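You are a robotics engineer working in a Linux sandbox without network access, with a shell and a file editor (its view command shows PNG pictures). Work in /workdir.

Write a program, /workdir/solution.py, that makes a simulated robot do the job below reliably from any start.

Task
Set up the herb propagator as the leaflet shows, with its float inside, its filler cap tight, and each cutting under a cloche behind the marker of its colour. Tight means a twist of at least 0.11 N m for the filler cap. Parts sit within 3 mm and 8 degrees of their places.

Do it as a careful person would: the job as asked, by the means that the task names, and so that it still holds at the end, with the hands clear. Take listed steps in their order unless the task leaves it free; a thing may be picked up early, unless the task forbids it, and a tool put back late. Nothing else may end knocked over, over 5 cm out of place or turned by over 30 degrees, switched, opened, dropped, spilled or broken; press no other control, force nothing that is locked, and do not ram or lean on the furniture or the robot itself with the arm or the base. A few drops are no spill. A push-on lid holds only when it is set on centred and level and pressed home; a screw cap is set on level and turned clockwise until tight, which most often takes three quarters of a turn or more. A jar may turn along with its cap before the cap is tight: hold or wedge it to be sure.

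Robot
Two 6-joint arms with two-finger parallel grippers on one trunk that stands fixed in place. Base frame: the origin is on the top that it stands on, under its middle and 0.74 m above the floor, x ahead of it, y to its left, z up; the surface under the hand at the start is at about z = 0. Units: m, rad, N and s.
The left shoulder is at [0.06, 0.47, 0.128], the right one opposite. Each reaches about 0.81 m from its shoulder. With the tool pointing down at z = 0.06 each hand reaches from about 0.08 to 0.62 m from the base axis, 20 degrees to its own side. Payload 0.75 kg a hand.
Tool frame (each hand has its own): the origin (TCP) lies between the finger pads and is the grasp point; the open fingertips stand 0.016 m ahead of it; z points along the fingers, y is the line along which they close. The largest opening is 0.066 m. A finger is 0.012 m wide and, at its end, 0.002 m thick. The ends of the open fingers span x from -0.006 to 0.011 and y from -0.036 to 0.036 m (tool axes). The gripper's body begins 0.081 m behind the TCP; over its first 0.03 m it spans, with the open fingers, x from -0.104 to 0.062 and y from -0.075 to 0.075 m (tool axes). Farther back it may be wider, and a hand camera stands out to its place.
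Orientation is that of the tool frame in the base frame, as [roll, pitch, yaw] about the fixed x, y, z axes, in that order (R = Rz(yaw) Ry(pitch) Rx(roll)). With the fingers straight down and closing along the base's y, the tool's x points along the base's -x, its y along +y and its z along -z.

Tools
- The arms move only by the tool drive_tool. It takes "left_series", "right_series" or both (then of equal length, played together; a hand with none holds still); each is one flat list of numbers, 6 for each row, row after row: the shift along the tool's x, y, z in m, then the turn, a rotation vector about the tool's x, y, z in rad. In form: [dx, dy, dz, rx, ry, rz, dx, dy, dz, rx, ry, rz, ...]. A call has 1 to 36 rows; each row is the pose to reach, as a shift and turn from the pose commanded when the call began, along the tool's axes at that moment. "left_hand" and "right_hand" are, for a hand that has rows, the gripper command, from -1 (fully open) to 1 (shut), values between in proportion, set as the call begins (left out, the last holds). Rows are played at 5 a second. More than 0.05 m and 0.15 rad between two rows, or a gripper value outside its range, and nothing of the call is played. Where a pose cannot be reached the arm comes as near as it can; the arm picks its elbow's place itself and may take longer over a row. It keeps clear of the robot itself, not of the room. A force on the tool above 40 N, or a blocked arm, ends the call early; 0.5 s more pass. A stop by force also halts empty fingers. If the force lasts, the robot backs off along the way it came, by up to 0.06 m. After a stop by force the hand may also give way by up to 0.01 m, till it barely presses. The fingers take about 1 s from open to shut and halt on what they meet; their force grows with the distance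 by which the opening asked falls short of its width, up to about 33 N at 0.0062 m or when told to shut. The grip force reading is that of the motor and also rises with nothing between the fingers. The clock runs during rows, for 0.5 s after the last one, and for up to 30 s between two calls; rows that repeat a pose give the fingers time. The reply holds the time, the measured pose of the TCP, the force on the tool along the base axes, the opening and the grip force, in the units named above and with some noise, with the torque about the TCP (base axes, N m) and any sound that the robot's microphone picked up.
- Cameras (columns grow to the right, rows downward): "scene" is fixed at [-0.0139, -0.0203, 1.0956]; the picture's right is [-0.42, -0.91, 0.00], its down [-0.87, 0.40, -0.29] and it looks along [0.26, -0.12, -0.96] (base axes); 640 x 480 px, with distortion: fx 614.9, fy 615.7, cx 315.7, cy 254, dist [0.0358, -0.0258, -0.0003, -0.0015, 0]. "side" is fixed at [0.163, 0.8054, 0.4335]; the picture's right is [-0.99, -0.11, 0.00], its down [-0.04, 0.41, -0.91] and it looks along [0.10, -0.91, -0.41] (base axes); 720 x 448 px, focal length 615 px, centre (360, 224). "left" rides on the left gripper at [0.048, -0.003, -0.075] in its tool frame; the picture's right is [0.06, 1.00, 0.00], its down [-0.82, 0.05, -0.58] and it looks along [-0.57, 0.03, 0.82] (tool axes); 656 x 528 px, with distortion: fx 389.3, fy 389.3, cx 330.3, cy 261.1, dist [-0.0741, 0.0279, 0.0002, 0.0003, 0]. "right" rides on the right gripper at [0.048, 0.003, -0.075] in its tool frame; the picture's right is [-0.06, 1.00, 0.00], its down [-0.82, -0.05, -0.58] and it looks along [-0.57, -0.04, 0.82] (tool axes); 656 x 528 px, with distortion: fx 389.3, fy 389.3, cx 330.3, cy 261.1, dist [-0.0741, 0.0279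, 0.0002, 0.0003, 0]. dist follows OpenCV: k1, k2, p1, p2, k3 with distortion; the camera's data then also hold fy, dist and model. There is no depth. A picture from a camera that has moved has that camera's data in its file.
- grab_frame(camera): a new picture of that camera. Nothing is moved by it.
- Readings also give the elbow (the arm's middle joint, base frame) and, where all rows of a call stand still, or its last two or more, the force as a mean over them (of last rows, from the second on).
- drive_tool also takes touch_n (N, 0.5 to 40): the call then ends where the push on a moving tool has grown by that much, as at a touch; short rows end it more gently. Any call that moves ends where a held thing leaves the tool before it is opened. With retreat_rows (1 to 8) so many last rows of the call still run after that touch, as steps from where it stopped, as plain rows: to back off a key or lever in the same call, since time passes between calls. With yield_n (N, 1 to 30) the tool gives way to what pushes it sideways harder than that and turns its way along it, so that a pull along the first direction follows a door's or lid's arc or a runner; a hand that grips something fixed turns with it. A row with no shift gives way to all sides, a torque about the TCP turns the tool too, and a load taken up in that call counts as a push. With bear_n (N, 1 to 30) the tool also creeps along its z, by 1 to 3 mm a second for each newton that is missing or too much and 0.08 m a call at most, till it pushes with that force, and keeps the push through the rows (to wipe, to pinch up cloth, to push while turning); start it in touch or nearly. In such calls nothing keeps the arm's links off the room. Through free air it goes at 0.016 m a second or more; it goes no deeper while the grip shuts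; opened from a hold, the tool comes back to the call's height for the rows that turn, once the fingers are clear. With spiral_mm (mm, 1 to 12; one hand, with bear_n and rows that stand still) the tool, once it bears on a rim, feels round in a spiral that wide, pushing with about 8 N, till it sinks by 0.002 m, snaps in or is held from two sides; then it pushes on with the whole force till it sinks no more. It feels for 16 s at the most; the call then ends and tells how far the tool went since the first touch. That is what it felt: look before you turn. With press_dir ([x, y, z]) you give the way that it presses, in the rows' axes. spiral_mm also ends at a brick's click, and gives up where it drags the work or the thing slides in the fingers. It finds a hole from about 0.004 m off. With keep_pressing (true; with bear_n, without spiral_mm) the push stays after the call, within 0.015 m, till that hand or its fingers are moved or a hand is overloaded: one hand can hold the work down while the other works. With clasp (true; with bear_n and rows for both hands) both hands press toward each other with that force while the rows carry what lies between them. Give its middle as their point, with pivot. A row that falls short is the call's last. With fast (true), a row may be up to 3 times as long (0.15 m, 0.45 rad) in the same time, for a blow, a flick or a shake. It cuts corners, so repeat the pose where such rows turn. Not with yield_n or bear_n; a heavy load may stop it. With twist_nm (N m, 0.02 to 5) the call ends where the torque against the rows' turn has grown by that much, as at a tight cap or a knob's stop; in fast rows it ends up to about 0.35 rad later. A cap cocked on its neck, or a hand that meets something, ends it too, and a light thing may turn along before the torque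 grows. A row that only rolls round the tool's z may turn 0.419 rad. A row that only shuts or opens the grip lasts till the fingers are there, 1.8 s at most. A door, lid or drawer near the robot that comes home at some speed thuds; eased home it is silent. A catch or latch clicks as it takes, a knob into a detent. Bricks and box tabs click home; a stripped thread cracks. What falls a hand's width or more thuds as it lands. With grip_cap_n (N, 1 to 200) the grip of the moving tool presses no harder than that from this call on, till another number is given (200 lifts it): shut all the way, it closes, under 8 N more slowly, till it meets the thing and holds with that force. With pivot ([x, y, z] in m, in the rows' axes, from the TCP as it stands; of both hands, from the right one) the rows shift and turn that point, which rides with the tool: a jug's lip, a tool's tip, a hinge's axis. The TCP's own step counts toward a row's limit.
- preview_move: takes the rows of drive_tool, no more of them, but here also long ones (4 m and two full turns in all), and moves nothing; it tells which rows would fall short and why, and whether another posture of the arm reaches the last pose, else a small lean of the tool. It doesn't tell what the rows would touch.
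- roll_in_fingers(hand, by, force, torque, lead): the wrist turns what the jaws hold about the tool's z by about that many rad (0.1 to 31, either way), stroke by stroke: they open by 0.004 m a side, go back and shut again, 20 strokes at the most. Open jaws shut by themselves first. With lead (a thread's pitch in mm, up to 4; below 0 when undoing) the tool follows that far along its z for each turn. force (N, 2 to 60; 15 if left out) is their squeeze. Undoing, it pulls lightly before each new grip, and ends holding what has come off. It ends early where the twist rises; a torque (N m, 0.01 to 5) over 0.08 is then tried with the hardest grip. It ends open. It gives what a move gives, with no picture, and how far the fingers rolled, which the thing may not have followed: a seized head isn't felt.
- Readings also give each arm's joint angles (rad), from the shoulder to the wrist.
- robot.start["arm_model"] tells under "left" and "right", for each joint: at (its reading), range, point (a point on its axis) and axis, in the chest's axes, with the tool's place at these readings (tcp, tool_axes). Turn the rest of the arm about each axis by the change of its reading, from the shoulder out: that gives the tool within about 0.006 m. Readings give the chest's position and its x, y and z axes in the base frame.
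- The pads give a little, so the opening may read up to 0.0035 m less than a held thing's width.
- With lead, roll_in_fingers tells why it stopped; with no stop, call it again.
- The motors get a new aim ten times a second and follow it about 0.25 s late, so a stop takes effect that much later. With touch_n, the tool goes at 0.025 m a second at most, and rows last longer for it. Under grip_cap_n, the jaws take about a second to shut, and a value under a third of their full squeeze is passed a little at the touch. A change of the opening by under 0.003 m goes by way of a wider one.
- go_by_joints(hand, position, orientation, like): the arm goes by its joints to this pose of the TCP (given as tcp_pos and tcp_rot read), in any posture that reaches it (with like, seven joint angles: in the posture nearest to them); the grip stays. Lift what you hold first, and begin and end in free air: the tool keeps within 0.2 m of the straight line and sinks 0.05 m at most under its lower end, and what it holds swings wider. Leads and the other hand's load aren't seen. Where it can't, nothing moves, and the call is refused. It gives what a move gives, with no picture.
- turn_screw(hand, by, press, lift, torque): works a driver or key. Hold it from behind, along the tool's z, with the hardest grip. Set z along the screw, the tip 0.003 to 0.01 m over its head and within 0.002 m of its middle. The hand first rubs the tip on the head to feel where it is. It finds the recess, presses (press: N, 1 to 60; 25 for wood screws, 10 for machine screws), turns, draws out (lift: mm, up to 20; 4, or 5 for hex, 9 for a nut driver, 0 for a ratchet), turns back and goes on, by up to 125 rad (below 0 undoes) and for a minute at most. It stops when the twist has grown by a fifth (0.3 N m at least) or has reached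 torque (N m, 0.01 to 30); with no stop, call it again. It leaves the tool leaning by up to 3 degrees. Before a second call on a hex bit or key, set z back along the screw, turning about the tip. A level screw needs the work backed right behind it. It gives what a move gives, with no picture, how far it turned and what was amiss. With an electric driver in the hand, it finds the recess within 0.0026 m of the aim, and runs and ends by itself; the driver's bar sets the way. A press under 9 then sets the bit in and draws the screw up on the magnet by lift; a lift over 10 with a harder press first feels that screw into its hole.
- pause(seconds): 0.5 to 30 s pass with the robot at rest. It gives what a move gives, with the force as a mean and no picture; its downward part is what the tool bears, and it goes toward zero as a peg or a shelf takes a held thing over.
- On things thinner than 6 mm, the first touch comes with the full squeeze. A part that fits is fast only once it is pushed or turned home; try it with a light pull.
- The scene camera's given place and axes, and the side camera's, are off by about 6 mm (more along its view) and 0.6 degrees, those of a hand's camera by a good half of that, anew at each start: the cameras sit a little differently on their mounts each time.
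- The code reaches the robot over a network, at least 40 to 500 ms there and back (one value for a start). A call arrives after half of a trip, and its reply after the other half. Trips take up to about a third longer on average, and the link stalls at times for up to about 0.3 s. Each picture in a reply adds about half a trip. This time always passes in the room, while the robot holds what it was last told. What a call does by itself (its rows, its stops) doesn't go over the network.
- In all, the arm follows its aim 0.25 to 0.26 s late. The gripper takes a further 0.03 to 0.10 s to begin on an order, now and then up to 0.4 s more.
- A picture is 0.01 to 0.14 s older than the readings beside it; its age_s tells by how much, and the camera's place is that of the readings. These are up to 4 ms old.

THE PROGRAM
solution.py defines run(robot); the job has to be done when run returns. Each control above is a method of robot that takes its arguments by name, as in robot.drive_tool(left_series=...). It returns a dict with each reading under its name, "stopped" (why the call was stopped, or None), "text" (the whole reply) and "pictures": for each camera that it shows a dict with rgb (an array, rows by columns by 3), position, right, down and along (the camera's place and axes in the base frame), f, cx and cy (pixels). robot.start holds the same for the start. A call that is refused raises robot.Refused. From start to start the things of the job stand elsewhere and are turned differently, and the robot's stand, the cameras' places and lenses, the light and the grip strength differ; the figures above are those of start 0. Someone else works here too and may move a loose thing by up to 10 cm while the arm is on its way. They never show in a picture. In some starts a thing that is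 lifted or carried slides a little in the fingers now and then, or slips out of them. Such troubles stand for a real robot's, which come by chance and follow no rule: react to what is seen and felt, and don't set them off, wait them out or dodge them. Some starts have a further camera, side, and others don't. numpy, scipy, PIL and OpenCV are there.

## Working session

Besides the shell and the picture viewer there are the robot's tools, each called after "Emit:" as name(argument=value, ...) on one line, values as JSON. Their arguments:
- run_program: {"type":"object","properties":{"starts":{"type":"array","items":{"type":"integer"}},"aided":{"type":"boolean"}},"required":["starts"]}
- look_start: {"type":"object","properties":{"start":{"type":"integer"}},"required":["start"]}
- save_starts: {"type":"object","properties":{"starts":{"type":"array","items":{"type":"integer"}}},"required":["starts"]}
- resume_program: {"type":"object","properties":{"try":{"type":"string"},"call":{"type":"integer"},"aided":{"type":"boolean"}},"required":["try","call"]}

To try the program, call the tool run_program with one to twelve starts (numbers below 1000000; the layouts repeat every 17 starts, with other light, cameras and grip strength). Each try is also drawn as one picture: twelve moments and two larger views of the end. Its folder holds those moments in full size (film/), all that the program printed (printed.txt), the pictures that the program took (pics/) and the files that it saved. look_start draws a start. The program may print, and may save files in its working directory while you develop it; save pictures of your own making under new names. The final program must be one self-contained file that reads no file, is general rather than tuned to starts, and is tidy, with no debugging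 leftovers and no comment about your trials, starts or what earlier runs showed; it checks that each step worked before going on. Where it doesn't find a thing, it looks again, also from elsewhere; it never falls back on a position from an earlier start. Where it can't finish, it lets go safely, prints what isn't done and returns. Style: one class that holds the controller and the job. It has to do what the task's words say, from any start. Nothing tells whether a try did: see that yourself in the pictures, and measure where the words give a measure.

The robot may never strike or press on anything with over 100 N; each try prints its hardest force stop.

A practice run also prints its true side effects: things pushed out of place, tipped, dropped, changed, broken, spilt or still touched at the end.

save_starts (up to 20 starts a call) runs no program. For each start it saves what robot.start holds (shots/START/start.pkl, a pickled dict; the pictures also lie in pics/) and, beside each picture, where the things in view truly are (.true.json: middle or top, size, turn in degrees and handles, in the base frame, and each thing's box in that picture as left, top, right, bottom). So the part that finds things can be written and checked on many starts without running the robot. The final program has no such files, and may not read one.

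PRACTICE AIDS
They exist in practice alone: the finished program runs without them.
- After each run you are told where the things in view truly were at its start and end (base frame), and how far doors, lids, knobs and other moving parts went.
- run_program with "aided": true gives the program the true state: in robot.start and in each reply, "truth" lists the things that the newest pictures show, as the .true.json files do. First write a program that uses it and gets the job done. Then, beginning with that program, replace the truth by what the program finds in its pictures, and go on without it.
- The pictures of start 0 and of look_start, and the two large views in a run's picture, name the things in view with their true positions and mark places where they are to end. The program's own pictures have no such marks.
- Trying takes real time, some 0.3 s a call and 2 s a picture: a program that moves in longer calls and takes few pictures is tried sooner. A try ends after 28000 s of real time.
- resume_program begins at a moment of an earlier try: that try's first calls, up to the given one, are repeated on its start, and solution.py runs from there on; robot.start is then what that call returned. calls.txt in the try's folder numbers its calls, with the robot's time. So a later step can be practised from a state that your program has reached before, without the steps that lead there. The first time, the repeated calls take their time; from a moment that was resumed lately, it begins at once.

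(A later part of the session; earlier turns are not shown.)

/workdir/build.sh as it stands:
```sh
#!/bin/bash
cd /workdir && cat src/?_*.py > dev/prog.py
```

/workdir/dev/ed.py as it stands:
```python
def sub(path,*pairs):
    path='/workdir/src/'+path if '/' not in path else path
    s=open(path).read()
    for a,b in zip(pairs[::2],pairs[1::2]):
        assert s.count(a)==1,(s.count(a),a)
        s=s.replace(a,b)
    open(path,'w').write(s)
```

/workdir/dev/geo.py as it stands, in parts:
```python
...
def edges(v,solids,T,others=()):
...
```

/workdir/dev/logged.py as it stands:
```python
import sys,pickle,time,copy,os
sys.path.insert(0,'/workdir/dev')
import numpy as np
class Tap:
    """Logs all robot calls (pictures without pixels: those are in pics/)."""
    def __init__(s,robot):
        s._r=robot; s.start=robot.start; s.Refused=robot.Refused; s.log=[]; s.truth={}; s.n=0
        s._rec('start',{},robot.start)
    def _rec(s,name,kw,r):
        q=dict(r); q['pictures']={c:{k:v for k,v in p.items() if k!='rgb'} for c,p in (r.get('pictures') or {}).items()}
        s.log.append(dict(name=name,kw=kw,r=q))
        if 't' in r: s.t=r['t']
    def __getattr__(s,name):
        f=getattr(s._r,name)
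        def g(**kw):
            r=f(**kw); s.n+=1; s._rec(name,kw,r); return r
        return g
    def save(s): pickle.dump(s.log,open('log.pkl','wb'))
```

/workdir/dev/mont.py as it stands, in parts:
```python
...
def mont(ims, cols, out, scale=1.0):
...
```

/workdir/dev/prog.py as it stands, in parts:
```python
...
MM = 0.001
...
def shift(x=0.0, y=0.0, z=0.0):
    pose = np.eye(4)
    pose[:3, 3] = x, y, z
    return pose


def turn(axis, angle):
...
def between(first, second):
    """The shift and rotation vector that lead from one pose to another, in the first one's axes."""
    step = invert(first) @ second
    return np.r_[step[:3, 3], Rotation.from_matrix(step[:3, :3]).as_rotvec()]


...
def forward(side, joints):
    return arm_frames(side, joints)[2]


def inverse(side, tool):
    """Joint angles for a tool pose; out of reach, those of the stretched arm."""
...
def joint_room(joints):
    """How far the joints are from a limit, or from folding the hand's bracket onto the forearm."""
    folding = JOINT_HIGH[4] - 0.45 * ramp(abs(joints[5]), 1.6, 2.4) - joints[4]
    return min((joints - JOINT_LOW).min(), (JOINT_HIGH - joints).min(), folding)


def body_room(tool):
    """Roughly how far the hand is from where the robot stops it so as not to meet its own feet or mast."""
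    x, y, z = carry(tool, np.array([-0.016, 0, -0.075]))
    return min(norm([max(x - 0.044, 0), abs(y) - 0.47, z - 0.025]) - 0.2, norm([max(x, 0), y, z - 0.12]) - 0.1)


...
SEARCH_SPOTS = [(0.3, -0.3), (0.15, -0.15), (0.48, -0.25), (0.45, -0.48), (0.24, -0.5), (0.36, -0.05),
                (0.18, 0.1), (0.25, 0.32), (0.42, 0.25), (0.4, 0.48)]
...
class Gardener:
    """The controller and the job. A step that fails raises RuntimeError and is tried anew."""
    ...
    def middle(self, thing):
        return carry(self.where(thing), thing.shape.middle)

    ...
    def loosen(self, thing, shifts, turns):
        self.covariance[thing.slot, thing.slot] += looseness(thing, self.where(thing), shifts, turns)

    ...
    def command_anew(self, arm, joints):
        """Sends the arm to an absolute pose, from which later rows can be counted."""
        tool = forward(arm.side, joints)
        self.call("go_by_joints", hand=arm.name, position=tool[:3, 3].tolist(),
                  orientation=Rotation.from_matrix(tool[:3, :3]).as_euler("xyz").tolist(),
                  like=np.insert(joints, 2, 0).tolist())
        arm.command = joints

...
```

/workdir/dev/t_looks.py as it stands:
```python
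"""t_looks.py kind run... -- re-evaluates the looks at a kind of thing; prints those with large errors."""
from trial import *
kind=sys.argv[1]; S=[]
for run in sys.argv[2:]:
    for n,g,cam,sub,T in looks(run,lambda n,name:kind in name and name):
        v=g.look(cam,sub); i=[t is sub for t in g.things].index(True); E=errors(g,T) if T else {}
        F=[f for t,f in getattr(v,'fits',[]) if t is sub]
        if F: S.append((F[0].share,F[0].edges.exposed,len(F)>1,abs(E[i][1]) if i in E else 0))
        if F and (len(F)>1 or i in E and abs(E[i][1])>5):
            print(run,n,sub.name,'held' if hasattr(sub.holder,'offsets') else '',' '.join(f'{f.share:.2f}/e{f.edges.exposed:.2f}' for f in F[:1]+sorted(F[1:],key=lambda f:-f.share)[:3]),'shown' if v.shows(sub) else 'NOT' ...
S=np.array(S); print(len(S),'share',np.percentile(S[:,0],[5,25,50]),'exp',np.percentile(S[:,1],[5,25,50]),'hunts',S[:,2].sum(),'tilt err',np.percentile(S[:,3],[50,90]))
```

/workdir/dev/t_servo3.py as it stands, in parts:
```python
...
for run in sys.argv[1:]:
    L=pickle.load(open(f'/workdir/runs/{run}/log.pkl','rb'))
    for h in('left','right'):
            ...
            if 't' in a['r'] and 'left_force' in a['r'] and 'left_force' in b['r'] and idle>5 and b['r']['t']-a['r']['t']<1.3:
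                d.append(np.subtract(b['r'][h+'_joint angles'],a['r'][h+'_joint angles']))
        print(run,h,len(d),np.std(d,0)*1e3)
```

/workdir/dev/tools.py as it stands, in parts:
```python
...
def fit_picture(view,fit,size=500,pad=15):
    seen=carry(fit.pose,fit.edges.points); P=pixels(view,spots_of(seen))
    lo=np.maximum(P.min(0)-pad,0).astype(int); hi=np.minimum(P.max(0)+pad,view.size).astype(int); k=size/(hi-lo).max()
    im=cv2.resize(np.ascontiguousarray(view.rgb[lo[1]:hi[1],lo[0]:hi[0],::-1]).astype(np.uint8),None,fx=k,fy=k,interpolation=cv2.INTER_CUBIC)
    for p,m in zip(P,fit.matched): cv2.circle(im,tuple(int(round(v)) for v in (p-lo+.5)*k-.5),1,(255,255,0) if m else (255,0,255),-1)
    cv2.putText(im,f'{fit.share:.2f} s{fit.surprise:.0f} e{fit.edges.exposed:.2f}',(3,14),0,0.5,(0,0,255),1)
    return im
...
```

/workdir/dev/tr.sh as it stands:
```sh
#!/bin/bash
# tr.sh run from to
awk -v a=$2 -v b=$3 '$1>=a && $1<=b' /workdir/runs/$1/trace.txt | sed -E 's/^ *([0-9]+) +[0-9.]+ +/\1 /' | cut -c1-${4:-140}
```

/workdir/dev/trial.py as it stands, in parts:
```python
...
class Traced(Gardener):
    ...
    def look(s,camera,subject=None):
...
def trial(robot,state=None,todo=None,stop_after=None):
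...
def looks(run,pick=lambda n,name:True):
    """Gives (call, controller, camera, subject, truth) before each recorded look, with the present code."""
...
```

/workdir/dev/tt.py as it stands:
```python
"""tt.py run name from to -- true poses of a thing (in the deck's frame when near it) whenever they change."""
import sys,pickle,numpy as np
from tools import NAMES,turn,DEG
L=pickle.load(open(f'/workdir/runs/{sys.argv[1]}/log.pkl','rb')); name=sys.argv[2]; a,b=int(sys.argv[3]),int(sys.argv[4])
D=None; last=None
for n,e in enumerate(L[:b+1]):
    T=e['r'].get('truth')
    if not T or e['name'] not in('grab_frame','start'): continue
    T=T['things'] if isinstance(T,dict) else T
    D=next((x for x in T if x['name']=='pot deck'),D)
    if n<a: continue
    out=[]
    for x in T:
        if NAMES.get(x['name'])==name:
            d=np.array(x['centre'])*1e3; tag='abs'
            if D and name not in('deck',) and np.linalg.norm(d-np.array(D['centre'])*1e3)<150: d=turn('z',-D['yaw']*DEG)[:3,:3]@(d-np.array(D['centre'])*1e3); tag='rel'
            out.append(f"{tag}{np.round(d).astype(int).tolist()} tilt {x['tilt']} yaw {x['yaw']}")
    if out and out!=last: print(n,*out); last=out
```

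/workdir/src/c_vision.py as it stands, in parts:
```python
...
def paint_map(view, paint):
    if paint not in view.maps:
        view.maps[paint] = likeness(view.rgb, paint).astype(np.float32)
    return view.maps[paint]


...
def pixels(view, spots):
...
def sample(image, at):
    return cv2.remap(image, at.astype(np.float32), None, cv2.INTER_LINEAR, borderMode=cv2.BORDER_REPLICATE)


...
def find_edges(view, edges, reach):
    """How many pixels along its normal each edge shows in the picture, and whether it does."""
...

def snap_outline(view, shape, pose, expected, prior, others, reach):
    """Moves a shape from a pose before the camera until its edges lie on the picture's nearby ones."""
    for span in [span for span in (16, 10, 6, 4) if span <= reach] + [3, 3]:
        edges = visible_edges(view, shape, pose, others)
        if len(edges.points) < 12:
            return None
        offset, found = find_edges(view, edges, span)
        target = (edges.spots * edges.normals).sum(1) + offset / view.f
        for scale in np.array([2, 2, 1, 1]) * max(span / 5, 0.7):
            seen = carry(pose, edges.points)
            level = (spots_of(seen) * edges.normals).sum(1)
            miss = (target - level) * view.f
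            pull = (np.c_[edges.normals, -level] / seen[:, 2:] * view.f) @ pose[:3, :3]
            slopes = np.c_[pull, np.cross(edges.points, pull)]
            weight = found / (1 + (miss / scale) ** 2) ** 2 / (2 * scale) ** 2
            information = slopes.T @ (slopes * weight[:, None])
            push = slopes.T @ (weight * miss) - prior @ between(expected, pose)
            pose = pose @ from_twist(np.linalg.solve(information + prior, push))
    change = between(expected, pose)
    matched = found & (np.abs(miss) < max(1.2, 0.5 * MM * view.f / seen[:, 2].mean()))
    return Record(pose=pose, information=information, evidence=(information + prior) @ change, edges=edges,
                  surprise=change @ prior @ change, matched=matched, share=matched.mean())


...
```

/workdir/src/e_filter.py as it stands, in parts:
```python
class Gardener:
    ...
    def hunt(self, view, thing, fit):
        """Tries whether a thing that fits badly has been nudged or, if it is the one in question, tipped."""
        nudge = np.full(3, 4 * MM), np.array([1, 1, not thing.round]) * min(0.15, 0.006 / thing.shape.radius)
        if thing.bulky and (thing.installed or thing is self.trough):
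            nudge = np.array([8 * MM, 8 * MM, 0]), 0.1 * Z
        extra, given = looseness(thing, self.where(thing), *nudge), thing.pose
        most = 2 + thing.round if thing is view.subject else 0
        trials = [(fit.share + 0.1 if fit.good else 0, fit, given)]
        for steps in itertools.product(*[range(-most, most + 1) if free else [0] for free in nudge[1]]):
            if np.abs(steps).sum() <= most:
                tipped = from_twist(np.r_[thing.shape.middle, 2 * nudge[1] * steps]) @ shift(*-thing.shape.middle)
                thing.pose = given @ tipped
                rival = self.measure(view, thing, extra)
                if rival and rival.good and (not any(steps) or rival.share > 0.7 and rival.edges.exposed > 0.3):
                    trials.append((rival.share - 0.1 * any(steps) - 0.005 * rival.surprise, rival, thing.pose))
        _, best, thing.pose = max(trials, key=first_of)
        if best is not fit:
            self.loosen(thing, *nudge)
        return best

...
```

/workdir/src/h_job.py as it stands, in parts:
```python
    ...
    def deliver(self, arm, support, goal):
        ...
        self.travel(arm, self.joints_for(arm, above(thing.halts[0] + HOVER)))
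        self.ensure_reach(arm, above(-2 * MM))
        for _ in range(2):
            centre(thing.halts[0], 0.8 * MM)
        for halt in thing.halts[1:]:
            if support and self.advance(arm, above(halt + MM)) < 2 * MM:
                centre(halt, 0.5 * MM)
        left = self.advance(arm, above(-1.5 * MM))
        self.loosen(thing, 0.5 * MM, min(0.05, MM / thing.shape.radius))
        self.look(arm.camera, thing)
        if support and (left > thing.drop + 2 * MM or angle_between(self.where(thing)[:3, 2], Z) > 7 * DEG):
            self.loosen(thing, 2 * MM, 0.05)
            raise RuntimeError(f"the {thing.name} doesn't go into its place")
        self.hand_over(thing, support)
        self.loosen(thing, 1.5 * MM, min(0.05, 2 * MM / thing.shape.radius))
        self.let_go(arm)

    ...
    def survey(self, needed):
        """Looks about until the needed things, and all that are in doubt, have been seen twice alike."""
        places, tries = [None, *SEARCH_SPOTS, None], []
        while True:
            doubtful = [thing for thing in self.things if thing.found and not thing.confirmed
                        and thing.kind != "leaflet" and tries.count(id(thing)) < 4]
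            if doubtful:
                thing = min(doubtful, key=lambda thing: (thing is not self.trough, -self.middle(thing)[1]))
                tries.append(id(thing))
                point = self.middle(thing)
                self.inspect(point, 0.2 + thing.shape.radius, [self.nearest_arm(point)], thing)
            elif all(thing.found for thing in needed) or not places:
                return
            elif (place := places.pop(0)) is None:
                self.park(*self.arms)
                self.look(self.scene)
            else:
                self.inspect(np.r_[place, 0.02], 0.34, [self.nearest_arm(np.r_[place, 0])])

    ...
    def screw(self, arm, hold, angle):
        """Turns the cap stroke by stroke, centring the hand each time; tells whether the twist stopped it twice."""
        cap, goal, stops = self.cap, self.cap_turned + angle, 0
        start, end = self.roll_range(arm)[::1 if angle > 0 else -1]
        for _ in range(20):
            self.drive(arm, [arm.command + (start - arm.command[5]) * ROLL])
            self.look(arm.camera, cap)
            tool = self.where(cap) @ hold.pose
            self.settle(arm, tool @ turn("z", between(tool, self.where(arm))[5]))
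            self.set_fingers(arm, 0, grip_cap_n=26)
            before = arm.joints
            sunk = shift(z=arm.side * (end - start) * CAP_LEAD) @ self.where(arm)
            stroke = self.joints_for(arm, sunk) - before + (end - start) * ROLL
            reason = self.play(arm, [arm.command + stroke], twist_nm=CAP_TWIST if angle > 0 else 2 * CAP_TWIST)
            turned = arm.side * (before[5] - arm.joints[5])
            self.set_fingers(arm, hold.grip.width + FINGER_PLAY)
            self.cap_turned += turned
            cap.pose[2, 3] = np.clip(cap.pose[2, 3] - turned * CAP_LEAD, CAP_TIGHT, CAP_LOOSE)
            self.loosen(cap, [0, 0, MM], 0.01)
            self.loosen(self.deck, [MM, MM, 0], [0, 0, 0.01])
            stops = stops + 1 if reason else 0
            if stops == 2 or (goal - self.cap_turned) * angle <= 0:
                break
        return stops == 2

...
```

```bash
cd /workdir/dev && cat ed.py && grep -n "def shape_of" -A10 ../src/a_geometry.py && python - <<'EOF'
from ed import sub
sub('c_vision.py','''def snap_outline(''','''def under_leaves(view, shape, edges):
    """Which edges of a shape that has leaves are hidden by them in the picture."""
    at = pixels(view, edges.spots[:, None] + edges.normals[:, None] * np.c_[[-1.5, 1.5]] / view.f)
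    leafy = any(solid.paint == "leaf" for solid in shape.solids)
    return sample(paint_map(view, "leaf" if leafy else ""), at).max(1) > 0.5


def snap_outline(''',
'''        offset, found = find_edges(view, edges, span)
''','''        (offset, found), hidden = find_edges(view, edges, span), under_leaves(view, shape, edges)
        found &= ~hidden
''',
'share=matched.mean())','share=matched.mean() / (1 - 0.7 * hidden.mean()))')
sub('e_filter.py','''                if rival and rival.good and (not any(steps) or rival.share > 0.7 and rival.edges.exposed > 0.3):
                    trials.append((rival.share - 0.1 * any(steps) - 0.005 * rival.surprise, rival, thing.pose))
''','''                if rival and rival.good and (not any(steps) or rival.share > 0.7 and rival.edges.exposed > 0.3):
                    doubt = 0.06 * (any(steps) + np.abs(steps).sum()) + 0.3 * max(fit.edges.exposed - rival.edges.exposed, 0)
                    trials.append((rival.share - doubt - 0.005 * rival.surprise, rival, thing.pose))
''')
EOF
../build.sh; python t_looks.py cutting 020_start2 020_start11
```

```text
def sub(path,*pairs):
    path='/workdir/src/'+path if '/' not in path else path
    s=open(path).read()
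    for a,b in zip(pairs[::2],pairs[1::2]):
        assert s.count(a)==1,(s.count(a),a)
        s=s.replace(a,b)
    open(path,'w').write(s)
246:def shape_of(solids):
247-    skin = np.vstack([solid.skin for solid in solids])
248-    middle = (skin.min(0) + skin.max(0)) / 2
249-    return Record(solids=solids, skin=skin, middle=middle, radius=norm(skin - middle, axis=1).max())
250-
251-
252-def cast(bodies, spots):
253-    """Depth and paint that a camera sees at the spots (x/z, y/z); bodies are (shape, pose) pairs."""
254-    rays = np.c_[spots, np.ones(len(spots))]
255-    directions = unit(rays)
256-    depth, paint = np.full(len(rays), np.inf), np.full(len(rays), "", "U6")
020_start2 454 yellow cutting held 0.75/e0.79 shown [2.2 -3.5 -0.4] -25
020_start2 456 yellow cutting held 0.72/e0.79 shown [1.8 -3.0 -0.0] -25
020_start2 460 yellow cutting held 0.72/e0.79 shown [1.9 -2.5 0.0] -26
020_start2 469 yellow cutting held 0.83/e0.59 shown [2.3 -3.1 -0.5] -26
020_start2 472 yellow cutting  0.27/e0.48 0.94/e0.56 0.85/e0.91 0.84/e0.84 shown [0.5 -1.4 -0.9] 4
020_start2 474 yellow cutting  0.40/e0.69 0.71/e0.83 0.65/e0.66 0.62/e0.54 shown [0.0 -1.3 1.6] 1
020_start2 479 yellow cutting  0.75/e0.79 shown [2.6 1.1 1.2] 7
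020_start2 481 yellow cutting  0.86/e0.61 shown [2.6 1.3 1.3] 7
020_start2 491 yellow cutting held 0.49/e1.00 0.81/e0.84 0.79/e1.00 0.74/e1.00 shown [3.3 1.5 0.8] 6
020_start2 494 yellow cutting held 0.74/e1.00 shown [1.7 1.7 1.0] -10
020_start2 496 yellow cutting held 0.69/e1.00 shown [1.3 2.1 1.5] -10
020_start2 500 yellow cutting held 0.74/e1.00 shown [1.2 2.0 1.5] -10
020_start2 510 yellow cutting held 0.54/e0.54 0.90/e0.51 0.80/e1.00 0.75/e0.57 shown [1.6 0.8 -1.8] 15
020_start2 516 yellow cutting held 0.59/e0.90 0.88/e0.88 0.80/e0.76 0.79/e0.92 shown [1.6 -1.0 -0.6] -0
020_start2 519 yellow cutting held 0.79/e0.89 shown [-1.0 -1.0 -0.6] -6
020_start2 523 yellow cutting held 0.74/e0.88 shown [-1.1 -0.7 -0.4] -7
020_start2 534 yellow cutting held 0.49/e0.43 0.85/e0.88 0.83/e0.59 0.75/e0.64 shown [2.6 0.4 -1.8] 12
020_start2 540 yellow cutting held 0.72/e0.88 shown [1.6 2.3 -2.7] -15
020_start2 607 red cutting held 0.44/e1.00 0.96/e0.62 0.89/e0.59 0.85/e0.69 shown [0.7 -0.4 -1.2] 16
020_start2 613 red cutting held 0.89/e0.96 shown [0.5 -0.5 -2.2] -12
020_start2 615 red cutting held 0.85/e1.00 shown [0.5 -1.1 -2.2] -12
020_start2 621 red cutting held 0.80/e1.00 shown [0.5 -0.8 -2.9] -11
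020_start2 631 red cutting held 0.75/e0.91 shown [1.1 -1.1 -2.3] -11
020_start2 634 red cutting  0.27/e0.52 0.93/e0.68 0.93/e0.53 0.90/e0.86 shown [2.4 -1.0 -1.8] 5
020_start11 582 red cutting held 0.29/e1.00 0.92/e0.95 0.90/e0.95 0.87/e0.95 shown [-1.0 -0.4 0.9] 0
82 share [0.44  0.728 0.809] exp [0.485 0.602 1.   ] hunts 9.0 tilt err [ 0.772 11.99 ]
```

```bash
cd /workdir/dev && python tt.py 020_start2 "red cutting" 594 640; cat > t_fit.py <<'EOF'
"""t_fit.py run:call ... -- the subject's first, nudged and best fits."""
from trial import *
ims=[]
for a in sys.argv[1:]:
    run,k=a.split(':')
    for n,g,cam,sub,T in looks(run,lambda n,_:n==int(k)):
        v=g.look(cam,sub); F=[f for t,f in v.fits if t is sub]
        ims+=[fit_picture(v,f,400,25) for f in (F[0],F[len(F)//2],max(F,key=lambda f:f.share))]
mont(ims,3,'/workdir/tmp/m.png',.9)
EOF
python t_fit.py 020_start2:607 020_start2:534 020_start2:510
```

```text
594 rel[-75, 20, 49] tilt 1 yaw -27.0
597 rel[-78, 18, 31] tilt 1 yaw -27.0
607 rel[-74, 19, 19] tilt 0 yaw -27.0
613 rel[-73, 19, 59] tilt 15 yaw -36.0
615 rel[-74, 20, 52] tilt 13 yaw -36.0
621 rel[-73, 19, 37] tilt 12 yaw -36.0
631 rel[-73, 19, 22] tilt 11 yaw -36.0
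634 rel[-77, 18, 19] tilt 0 yaw -24.0
```

View /workdir/tmp/m.png

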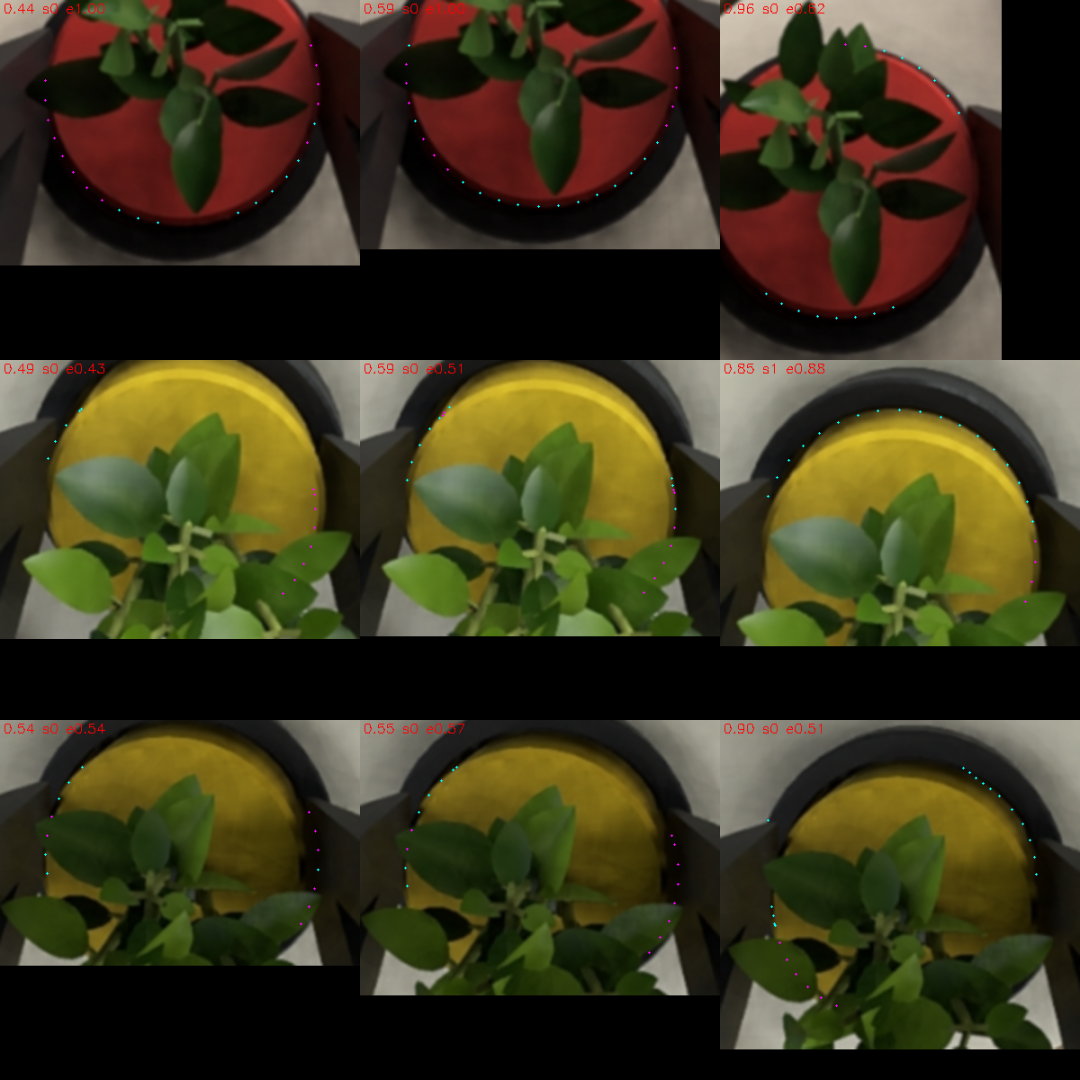

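```bash
cd /workdir/dev && python - <<'EOF'
from ed import sub
sub('h_job.py','''        self.loosen(thing, 0.5 * MM, min(0.05, MM / thing.shape.radius))
        self.look(arm.camera, thing)
        if support and (left''','''        if thing.kind != "cutting":
            self.loosen(thing, 0.5 * MM, min(0.05, MM / thing.shape.radius))
            self.look(arm.camera, thing)
        if support and (left''')
import pickle
for run in ('020_start2','020_start11'):
    L=pickle.load(open(f'/workdir/runs/{run}/log.pkl','rb'))
    for n,e in enumerate(L):
        if 'twist_nm' in e['kw']:
            r=e['r']; h='left' if 'left_series' in e['kw'] else 'right'; p=L[n-1]['r']
            print(n,h,len(e['kw'][h+'_series'])//6,'%.2f'%(r[h+'_joint angles'][6]-p[h+'_joint angles'][6]),p[h+'_ft_torque'][2],r[h+'_ft_torque'][2],r[h+'_width'],r['stopped'])
EOF
../build.sh; ./tr.sh 020_start11 55 100 200 | grep -v "step " | head -40
```

```text
168 left 25 -3.19 0.02 0.02 0.0284 None
178 left 25 -3.20 -0.03 0.03 0.0281 None
184 left 25 -3.19 -0.02 -0.01 0.028 None
192 left 25 -2.86 -0.03 -0.2 0.0282 stopped in row 23 (left hand): the torque grew by the amount asked; the commanded pose is now the measured one
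204 left 25 -0.09 0.01 -0.21 0.0288 stopped in row 3 (left hand): the torque grew by the amount asked; the commanded pose is now the measured one
312 left 25 -3.19 0.02 0.06 0.0285 None
320 left 25 -3.20 0.01 0.06 0.0283 None
327 left 25 -3.19 -0.06 0.03 0.0282 None
335 left 25 -2.82 -0.03 -0.17 0.0282 stopped in row 23 (left hand): the torque grew by the amount asked; the commanded pose is now the measured one
344 left 25 -0.08 -0.04 -0.19 0.0287 stopped in row 3 (left hand): the torque grew by the amount asked; the commanded pose is now the measured one
55 look#25 left  trough:0.80/s1/e0.94 deck:1.00/s1/e0.12 chg[-0.0 -0.1 -0.0] tilt0.0 ERR[-0.1 -0.6 0.4]0
55 == SNAP put the float in cpu 21
57 PLAN float left (0, 20, 0) 0.3 seat [172 414 47]
58 travel l [194 405 145] w17.6
59 TROUBLE Setback: the left arm would fall short.
59 == SNAP put the float in cpu 22
61 PLAN float left (0, 20, 0) 0.4 seat [172 414 47]
62 travel l [197 422 143] w17.6
63 TROUBLE Setback: the left arm would fall short.
63 == SNAP put the float in cpu 23
65 PLAN float left (0, 20, 0) 0.4 seat [172 414 47]
66 travel l [181 391 142] w17.6
67 TROUBLE Setback: the left arm would fall short.
67 == SNAP put the float in cpu 25
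69 PLAN float left (0, 20, 0) 1.8 seat [172 414 47]
70 travel l [194 405 143] w17.6
71 TROUBLE Setback: the left arm would fall short.
71 == SNAP put the float in cpu 26
73 PLAN float left (0, 20, 0) 1.9 seat [172 414 47]
74 travel l [196 423 142] w17.6
75 TROUBLE Setback: the left arm would fall short.
75 == SNAP put the float in cpu 28
77 PLAN float left (0, 20, 0) 2.0 seat [172 414 47]
78 travel l [180 391 142] w17.6
79 TROUBLE Setback: the left arm would fall short.
79 == SNAP put the float in cpu 29
81 PLAN float left (0, 40, 0) 2.9 seat [172 414 47]
82 travel l [203 448 131] w17.6
84 look#26 left  float:0.80/s0/e0.95 chg[0.1 -0.2 0.1] tilt0.4 ERR[-0.6 -0.2 -0.7]0
87 look#27 left  float:0.95/s0/e0.86 chg[0.1 -0.1 0.1] tilt0.4 ERR[-0.5 -0.3 -0.6]0
92 advance left 0.3
93 fingers 0.0 -> 6.4 g23
94 ! drive_tool stopped in row 3 (left hand): the held thing left the tool; the commanded pose is now the measured one [] 
96 TROUBLE Setback: the left arm's move was cut short (stopped in row 3 (left hand): the held thing left the tool).
96 == SNAP put the float in cpu 31
100 travel l [296 555 248] w0.0
```

```bash
cd /workdir/dev && cat ../src/d_reach.py | sed -n 30,67p; python - <<'EOF'
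import pickle
L=pickle.load(open(f'/workdir/runs/020_start11/log.pkl','rb'))
for n in (59,63,67): print(L[n]['r']['text'][:420])
EOF
./tr.sh 020_start11 100 200 170 | grep -v "step " | head -50; python tt.py 020_start11 float 80 200
```

```text
def kinship(tool, other):
    """How alike two grasps are, from 0 to 1."""
    return (ramp(norm(tool[:3, 3] - other[:3, 3]), 0.03, 0.01) * ramp(abs(tool[:3, 1] @ other[:3, 1]), 0.7, 1)
            * ramp(tool[:3, 2] @ other[:3, 2], 0.7, 1))


def hold_pose(grip_, lean):
    """The pose of a tool that pinches along the x axis, seen from the part's foot under the grip."""
    height = np.clip(grip_.floor + grip_.bite * np.cos(lean) + 8 * abs(np.sin(lean)), grip_.at[2], grip_.top)
    return (shift(z=height * MM) @ turn("z", -np.pi / 2) @ turn("y", np.pi + lean)
            @ shift(-MM, 0, (grip_.bite - FINGERTIP) * MM))


def holds_of(thing, pose):
    """The ways to pinch a thing at a pose from above.

    The hold that it is in already is one of them, and is judged with some grace.
    """
    spins = np.arange(0, 360, 15) * DEG + np.arctan2(pose[2, 1], pose[2, 0])
    ways = []
    for number, grip_ in enumerate(thing.grips):
        bearings = spins if thing.round else np.array([grip_.closing, grip_.closing + 180]) * DEG
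        ways += [(number, lean, shift(*np.multiply(grip_.at[:2], MM)), hold_pose(grip_, lean * DEG), bearings)
                 for lean in range(-grip_.steepest, grip_.steepest + 1, 10)]
    if thing.hold:
        tool = invert(thing.pose)
        bearings = spins - np.arctan2(tool[1, 1], tool[0, 1]) if thing.round else [0]
        ways.append((thing.hold.key[0], "held", np.eye(4), tool, bearings))
    for number, lean, foot, tool, bearings in ways:
        grace = lean == "held"
        for index, bearing in enumerate(bearings):
            turned = foot @ turn("z", bearing) @ tool
            _, slope, rise, _ = pose[2] @ turned
            if abs(slope) < (0.75 if thing.round else 0.3) and rise < (-0.4 if grace else -0.49):
                yield Record(key=(number, lean, 0 if thing.round else index), grip=thing.grips[number],
                             bearing=bearing, pose=turned, grace=grace)


left hand would fall short: row 1 (row 1: the arm would meet the robot's body; short by 0.009 m and 0.0 rad; another posture of the arm reaches the last pose)
left hand would fall short: row 1 (row 1: the arm would meet the robot's body; short by 0.004 m and 0.0 rad; another posture of the arm reaches the last pose)
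left hand would fall short: row 1 (row 1: the arm would meet the robot's body; short by 0.017 m and 0.0 rad; another posture of the arm reaches the last pose)
100 travel l [296 555 248] w0.0
101 look#28 scene  trough:0.55/s1/e1.00 deck:0.99/s1/e0.98
102 travel r [295 -350 265] w66.0
103 look#29 right  trough:0.90/s2/e1.00 deck:0.95/s2/e0.60
104 travel r [198 -164 266] w66.0
105 look#30 right  trough:0.87/s0/e0.49
106 travel r [508 -298 268] w66.0
107 look#31 right  trough:0.90/s1/e1.00 deck:0.90/s2/e0.88
108 travel r [400 -485 264] w66.0
109 look#32 right 
110 travel r [212 -458 266] w66.0
111 look#33 right 
112 travel r [311 -72 268] w66.0
113 look#34 right  trough:0.75/s1/e0.88
114 travel r [296 -556 247] w66.0
115 travel l [229 116 265] w66.0
116 look#35 left  trough:0.72/s0/e0.58
117 travel l [245 375 268] w66.0
118 look#36 left  trough:0.92/s1/e1.00 deck:0.94/s2/e0.82
119 travel l [245 356 166] w66.0
120 look#37 left  float:0.94/s0/e1.00 chg[-10.2 9.6 -0.8] tilt97.3 ERR[8.2 -10.7 -5.4]-2
121 travel l [211 361 164] w66.0
122 look#38 left  deck:0.95/s0/e0.78 float:0.80/s0/e1.00 chg[7.3 -11.4 0.9] tilt96.9 ERR[0.2 0.3 -4.7]-2
123 travel l [229 416 157] w66.0
124 look#39 left  deck:0.93/s3/e0.37 float:0.93/s1/e1.00 chg[-0.9 -0.0 2.7] tilt97.4 ERR[-0.8 0.3 -2.0]-2
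124 PLAN float left (1, -100, 0) 7.8 TABLE [222 361 16]
125 travel l [265 369 76] w18.7
127 look#40 left  deck:0.95/s2/e0.34 float:1.00/s2/e0.69 chg[-0.5 0.2 2.0] tilt98.4 ERR[-1.3 0.5 -0.1]-1
131 look#41 left  deck:0.95/s1/e0.25 float:0.89/s0/e0.96 chg[0.0 0.0 0.0] tilt98.8 ERR[-1.2 0.5 -0.0]-0
136 advance left 2.1
137 fingers 0.0 -> 6.7 g22
139 look#42 left  deck:0.90/s1/e0.15 float:0.84/s0/e0.90 chg[-0.1 -0.2 -0.2] tilt99.4 ERR[-1.4 0.1 -0.8]-1
140 travel l [300 574 62] w6.7
142 look#43 left  float:0.77/s0/e0.89 chg[0.0 0.0 -0.2] tilt96.9 ERR[-1.1 0.2 -0.2]-0
146 look#44 left  float:0.80/s0/e0.89 chg[0.0 0.0 -0.1] tilt97.1 ERR[-0.9 -0.5 -0.9]0
151 ! drive_tool stopped in row 1 (left hand): the held thing left the tool; the commanded pose is now the measured one [] 
153 TROUBLE Setback: the left arm's move was cut short (stopped in row 1 (left hand): the held thing left the tool).
153 == SNAP put the float in cpu 52
157 travel l [295 553 250] w0.0
158 look#45 scene  trough:0.55/s0/e1.00 deck:0.99/s1/e0.98
159 travel r [296 -350 265] w66.0
160 look#46 right  trough:0.87/s0/e1.00 deck:0.93/s0/e0.59
161 travel r [201 -162 268] w66.0
162 look#47 right  trough:0.88/s0/e0.50
163 travel r [507 -294 266] w66.0
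164 look#48 right  trough:0.88/s1/e1.00 deck:0.89/s2/e0.97
165 travel r [399 -484 263] w66.0
166 look#49 right 
167 travel r [211 -458 267] w66.0
168 look#50 right 
84 abs[173, 414, 48] tilt 0 yaw -86.0
101 rel[-31, -128, -16] tilt 99 yaw -139.0
139 rel[-29, -129, 14] tilt 100 yaw -139.0
142 abs[279, 561, 52] tilt 97 yaw -67.0
146 abs[281, 560, 40] tilt 97 yaw -67.0
158 abs[280, 558, 10] tilt 99 yaw -72.0
198 abs[280, 557, 40] tilt 99 yaw -70.0
```

```bash
cd /workdir/dev && sed -n 1,29p ../src/d_reach.py; grep -n "def shoulder" -A62 ../src/a_geometry.py
```

```text
# ---------------------------------------------------------------- reach and clearance

ORDER = ("float", "deck", "cap", "pot", "cutting", "cloche", "marker")
FINGER_PLAY = 0.010
LOOK_BACK = 0.060
HOVER = 0.013
WELL_VOTES = 40
FIRM_TOUCH = 9
ATTEMPTS = 12
SQUEEZE = {"deck": 40}
SEARCH_SPOTS = [(0.3, -0.3), (0.15, -0.15), (0.48, -0.25), (0.45, -0.48), (0.24, -0.5), (0.36, -0.05),
                (0.18, 0.1), (0.25, 0.32), (0.42, 0.25), (0.4, 0.48)]
SIGHT_LINE = np.array([-np.sin(17 * DEG), 0, np.cos(17 * DEG)])


@functools.cache
def fingers(tenths_of_mm):
    return shape_of([solid for sign in (1, -1) for solid in finger_solids(tenths_of_mm * MM / 20, sign)])


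def distance_to(solids, points):
    """The least distance from convex solids to the points, as far as it is under 5 cm."""
    least = 0.05
    for solid in solids:
        near = points[((points > solid.hull.min(0) - least) & (points < solid.hull.max(0) + least)).all(1)]
        least = (near @ solid.planes[:, :3].T + solid.planes[:, 3]).max(1).min(initial=least)
    return least


98:def shoulder(side):
99-    return np.array([0.06, 0.47 * side, 0.128])
100-
101-
102-def arm_frames(side, joints):
103-    """Poses of the elbow, the wrist and the tool."""
104-    waist = shift(*shoulder(side)) @ turn("z", -side * joints[0])
105-    elbow = waist @ turn("y", joints[1] + ELBOW_CRANK) @ shift(z=UPPER_ARM)
106-    wrist = elbow @ turn("y", joints[2] - ELBOW_CRANK) @ shift(z=FOREARM)
107-    hand = wrist @ turn("z", -side * joints[3]) @ turn("y", joints[4]) @ turn("z", -side * joints[5])
108-    return elbow, wrist, hand @ shift(z=HAND_LENGTH)
109-
110-
111-def forward(side, joints):
112-    return arm_frames(side, joints)[2]
113-
114-
115-def inverse(side, tool):
116-    """Joint angles for a tool pose; out of reach, those of the stretched arm."""
117-    wrist = tool[:3, 3] - tool[:3, 2] * HAND_LENGTH - shoulder(side)
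118-    heading = np.arctan2(wrist[1], wrist[0])
119-    cosine = (wrist @ wrist - UPPER_ARM ** 2 - FOREARM ** 2) / (2 * UPPER_ARM * FOREARM)
120-    bend = np.arccos(max(-1.0, min(1.0, cosine)))
121-    lean = (np.arctan2(np.hypot(*wrist[:2]), wrist[2])
122-            - np.arctan2(FOREARM * np.sin(bend), UPPER_ARM + FOREARM * np.cos(bend)))
123-    rest = (turn("z", heading) @ turn("y", lean + bend))[:3, :3].T @ tool[:3, :3]
124-    return np.array([-side * heading, lean - ELBOW_CRANK, bend + ELBOW_CRANK,
125-                     -side * np.arctan2(rest[1, 2], rest[0, 2]), np.arccos(min(1.0, rest[2, 2])),
126-                     -side * np.arctan2(rest[2, 1], -rest[2, 0])])
127-
128-
129-def joint_room(joints):
130-    """How far the joints are from a limit, or from folding the hand's bracket onto the forearm."""
131-    folding = JOINT_HIGH[4] - 0.45 * ramp(abs(joints[5]), 1.6, 2.4) - joints[4]
132-    return min((joints - JOINT_LOW).min(), (JOINT_HIGH - joints).min(), folding)
133-
134-
135-def body_room(tool):
136-    """Roughly how far the hand is from where the robot stops it so as not to meet its own feet or mast."""
137-    x, y, z = carry(tool, np.array([-0.016, 0, -0.075]))
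138-    return min(norm([max(x - 0.044, 0), abs(y) - 0.47, z - 0.025]) - 0.2, norm([max(x, 0), y, z - 0.12]) - 0.1)
139-
140-
141-def joint_loads(joints):
142-    """By how much each joint sags, and by how much its friction keeps it short of its command."""
143-    elbow = 3.09 * np.sin(joints[1] + joints[2])
144-    upper = 5.83 * np.sin(joints[1] + ELBOW_CRANK) + elbow
145-    return (np.array([0, 2.9 * upper, 2.6 * elbow, 0, 0, 0]) * 1e-3,
146-            np.array([3.2, 4 + 1.5 * abs(upper), 8.5, 3.5, 4.5, 3.5]) * 1e-3)
147-
148-
149-# ---------------------------------------------------------------- solids
150-
151-def ring(centre, radius, count):
152-    """Points on a level circle and their tangents."""
153-    angles = (np.arange(count) + 0.5) * 2 * np.pi / count
154-    spokes = np.c_[np.cos(angles), np.sin(angles), np.zeros(count)]
155-    return centre + radius * spokes, np.cross(Z, spokes)
156-
157-
158-def stroke(start, end, pitch):
159-    """Points on a straight edge and their tangents."""
160-    count = int(norm(end - start) / pitch + 0.2)
```

```bash
cd /workdir/dev && python - <<'EOF'
from ed import sub
sub('h_job.py','''        places, tries = [None, *SEARCH_SPOTS, None], []
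''','''        lost = [self.middle(thing)[:2] for thing in needed if not thing.found and self.prepared]
        places, tries = [*lost, None, *lost, *SEARCH_SPOTS, None], []
''')
EOF
../build.sh; cat > probe_body.py <<'EOF'
from trial import *
def probe(robot):
    g=Gardener(robot)
    for arm in g.arms: g.command_anew(arm,arm.home)
    arm=g.arms[0]; rng=np.random.default_rng(1); out=[]
    for centre,start,N,r0,r1 in (((.06,.47),(.3,.4,.25),1300,.09,.24),((0,0),(.22,.1,.25),500,.05,.2)):
        g.command_anew(arm,inverse(1,shift(*start)@turn('y',np.pi))); origin=forward(1,arm.command); n=0
        while n<N:
            a=rng.uniform(-1.6,.9) if centre[1] else rng.uniform(-.6,1.5); r=rng.uniform(r0,r1)
            tool=shift(centre[0]+r*np.cos(a),centre[1]+r*np.sin(a),rng.uniform(.015,.15))@turn('z',rng.uniform(0,6.28))@turn('y',np.pi+rng.uniform(-1,1))@turn('x',rng.normal()*.1)
            if joint_room(inverse(1,tool))<.06 or not -.03<body_room(tool)<.07: continue
            n+=1
            try: t=robot.preview_move(left_series=between(origin,tool).tolist())['text']
            except robot.Refused as e: t='REF '+str(e)
            out.append((tool,t))
    pickle.dump(out,open('/workdir/tmp/body.pkl','wb'))
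EOF
cat > ../solution.py <<'EOF'
import sys,os; sys.path.insert(0,'/workdir/dev')
from probe_body import *
def run(robot):
    probe(robot) if os.getcwd().endswith('start1') else trial(robot)
EOF
```

```text
(no output)
```

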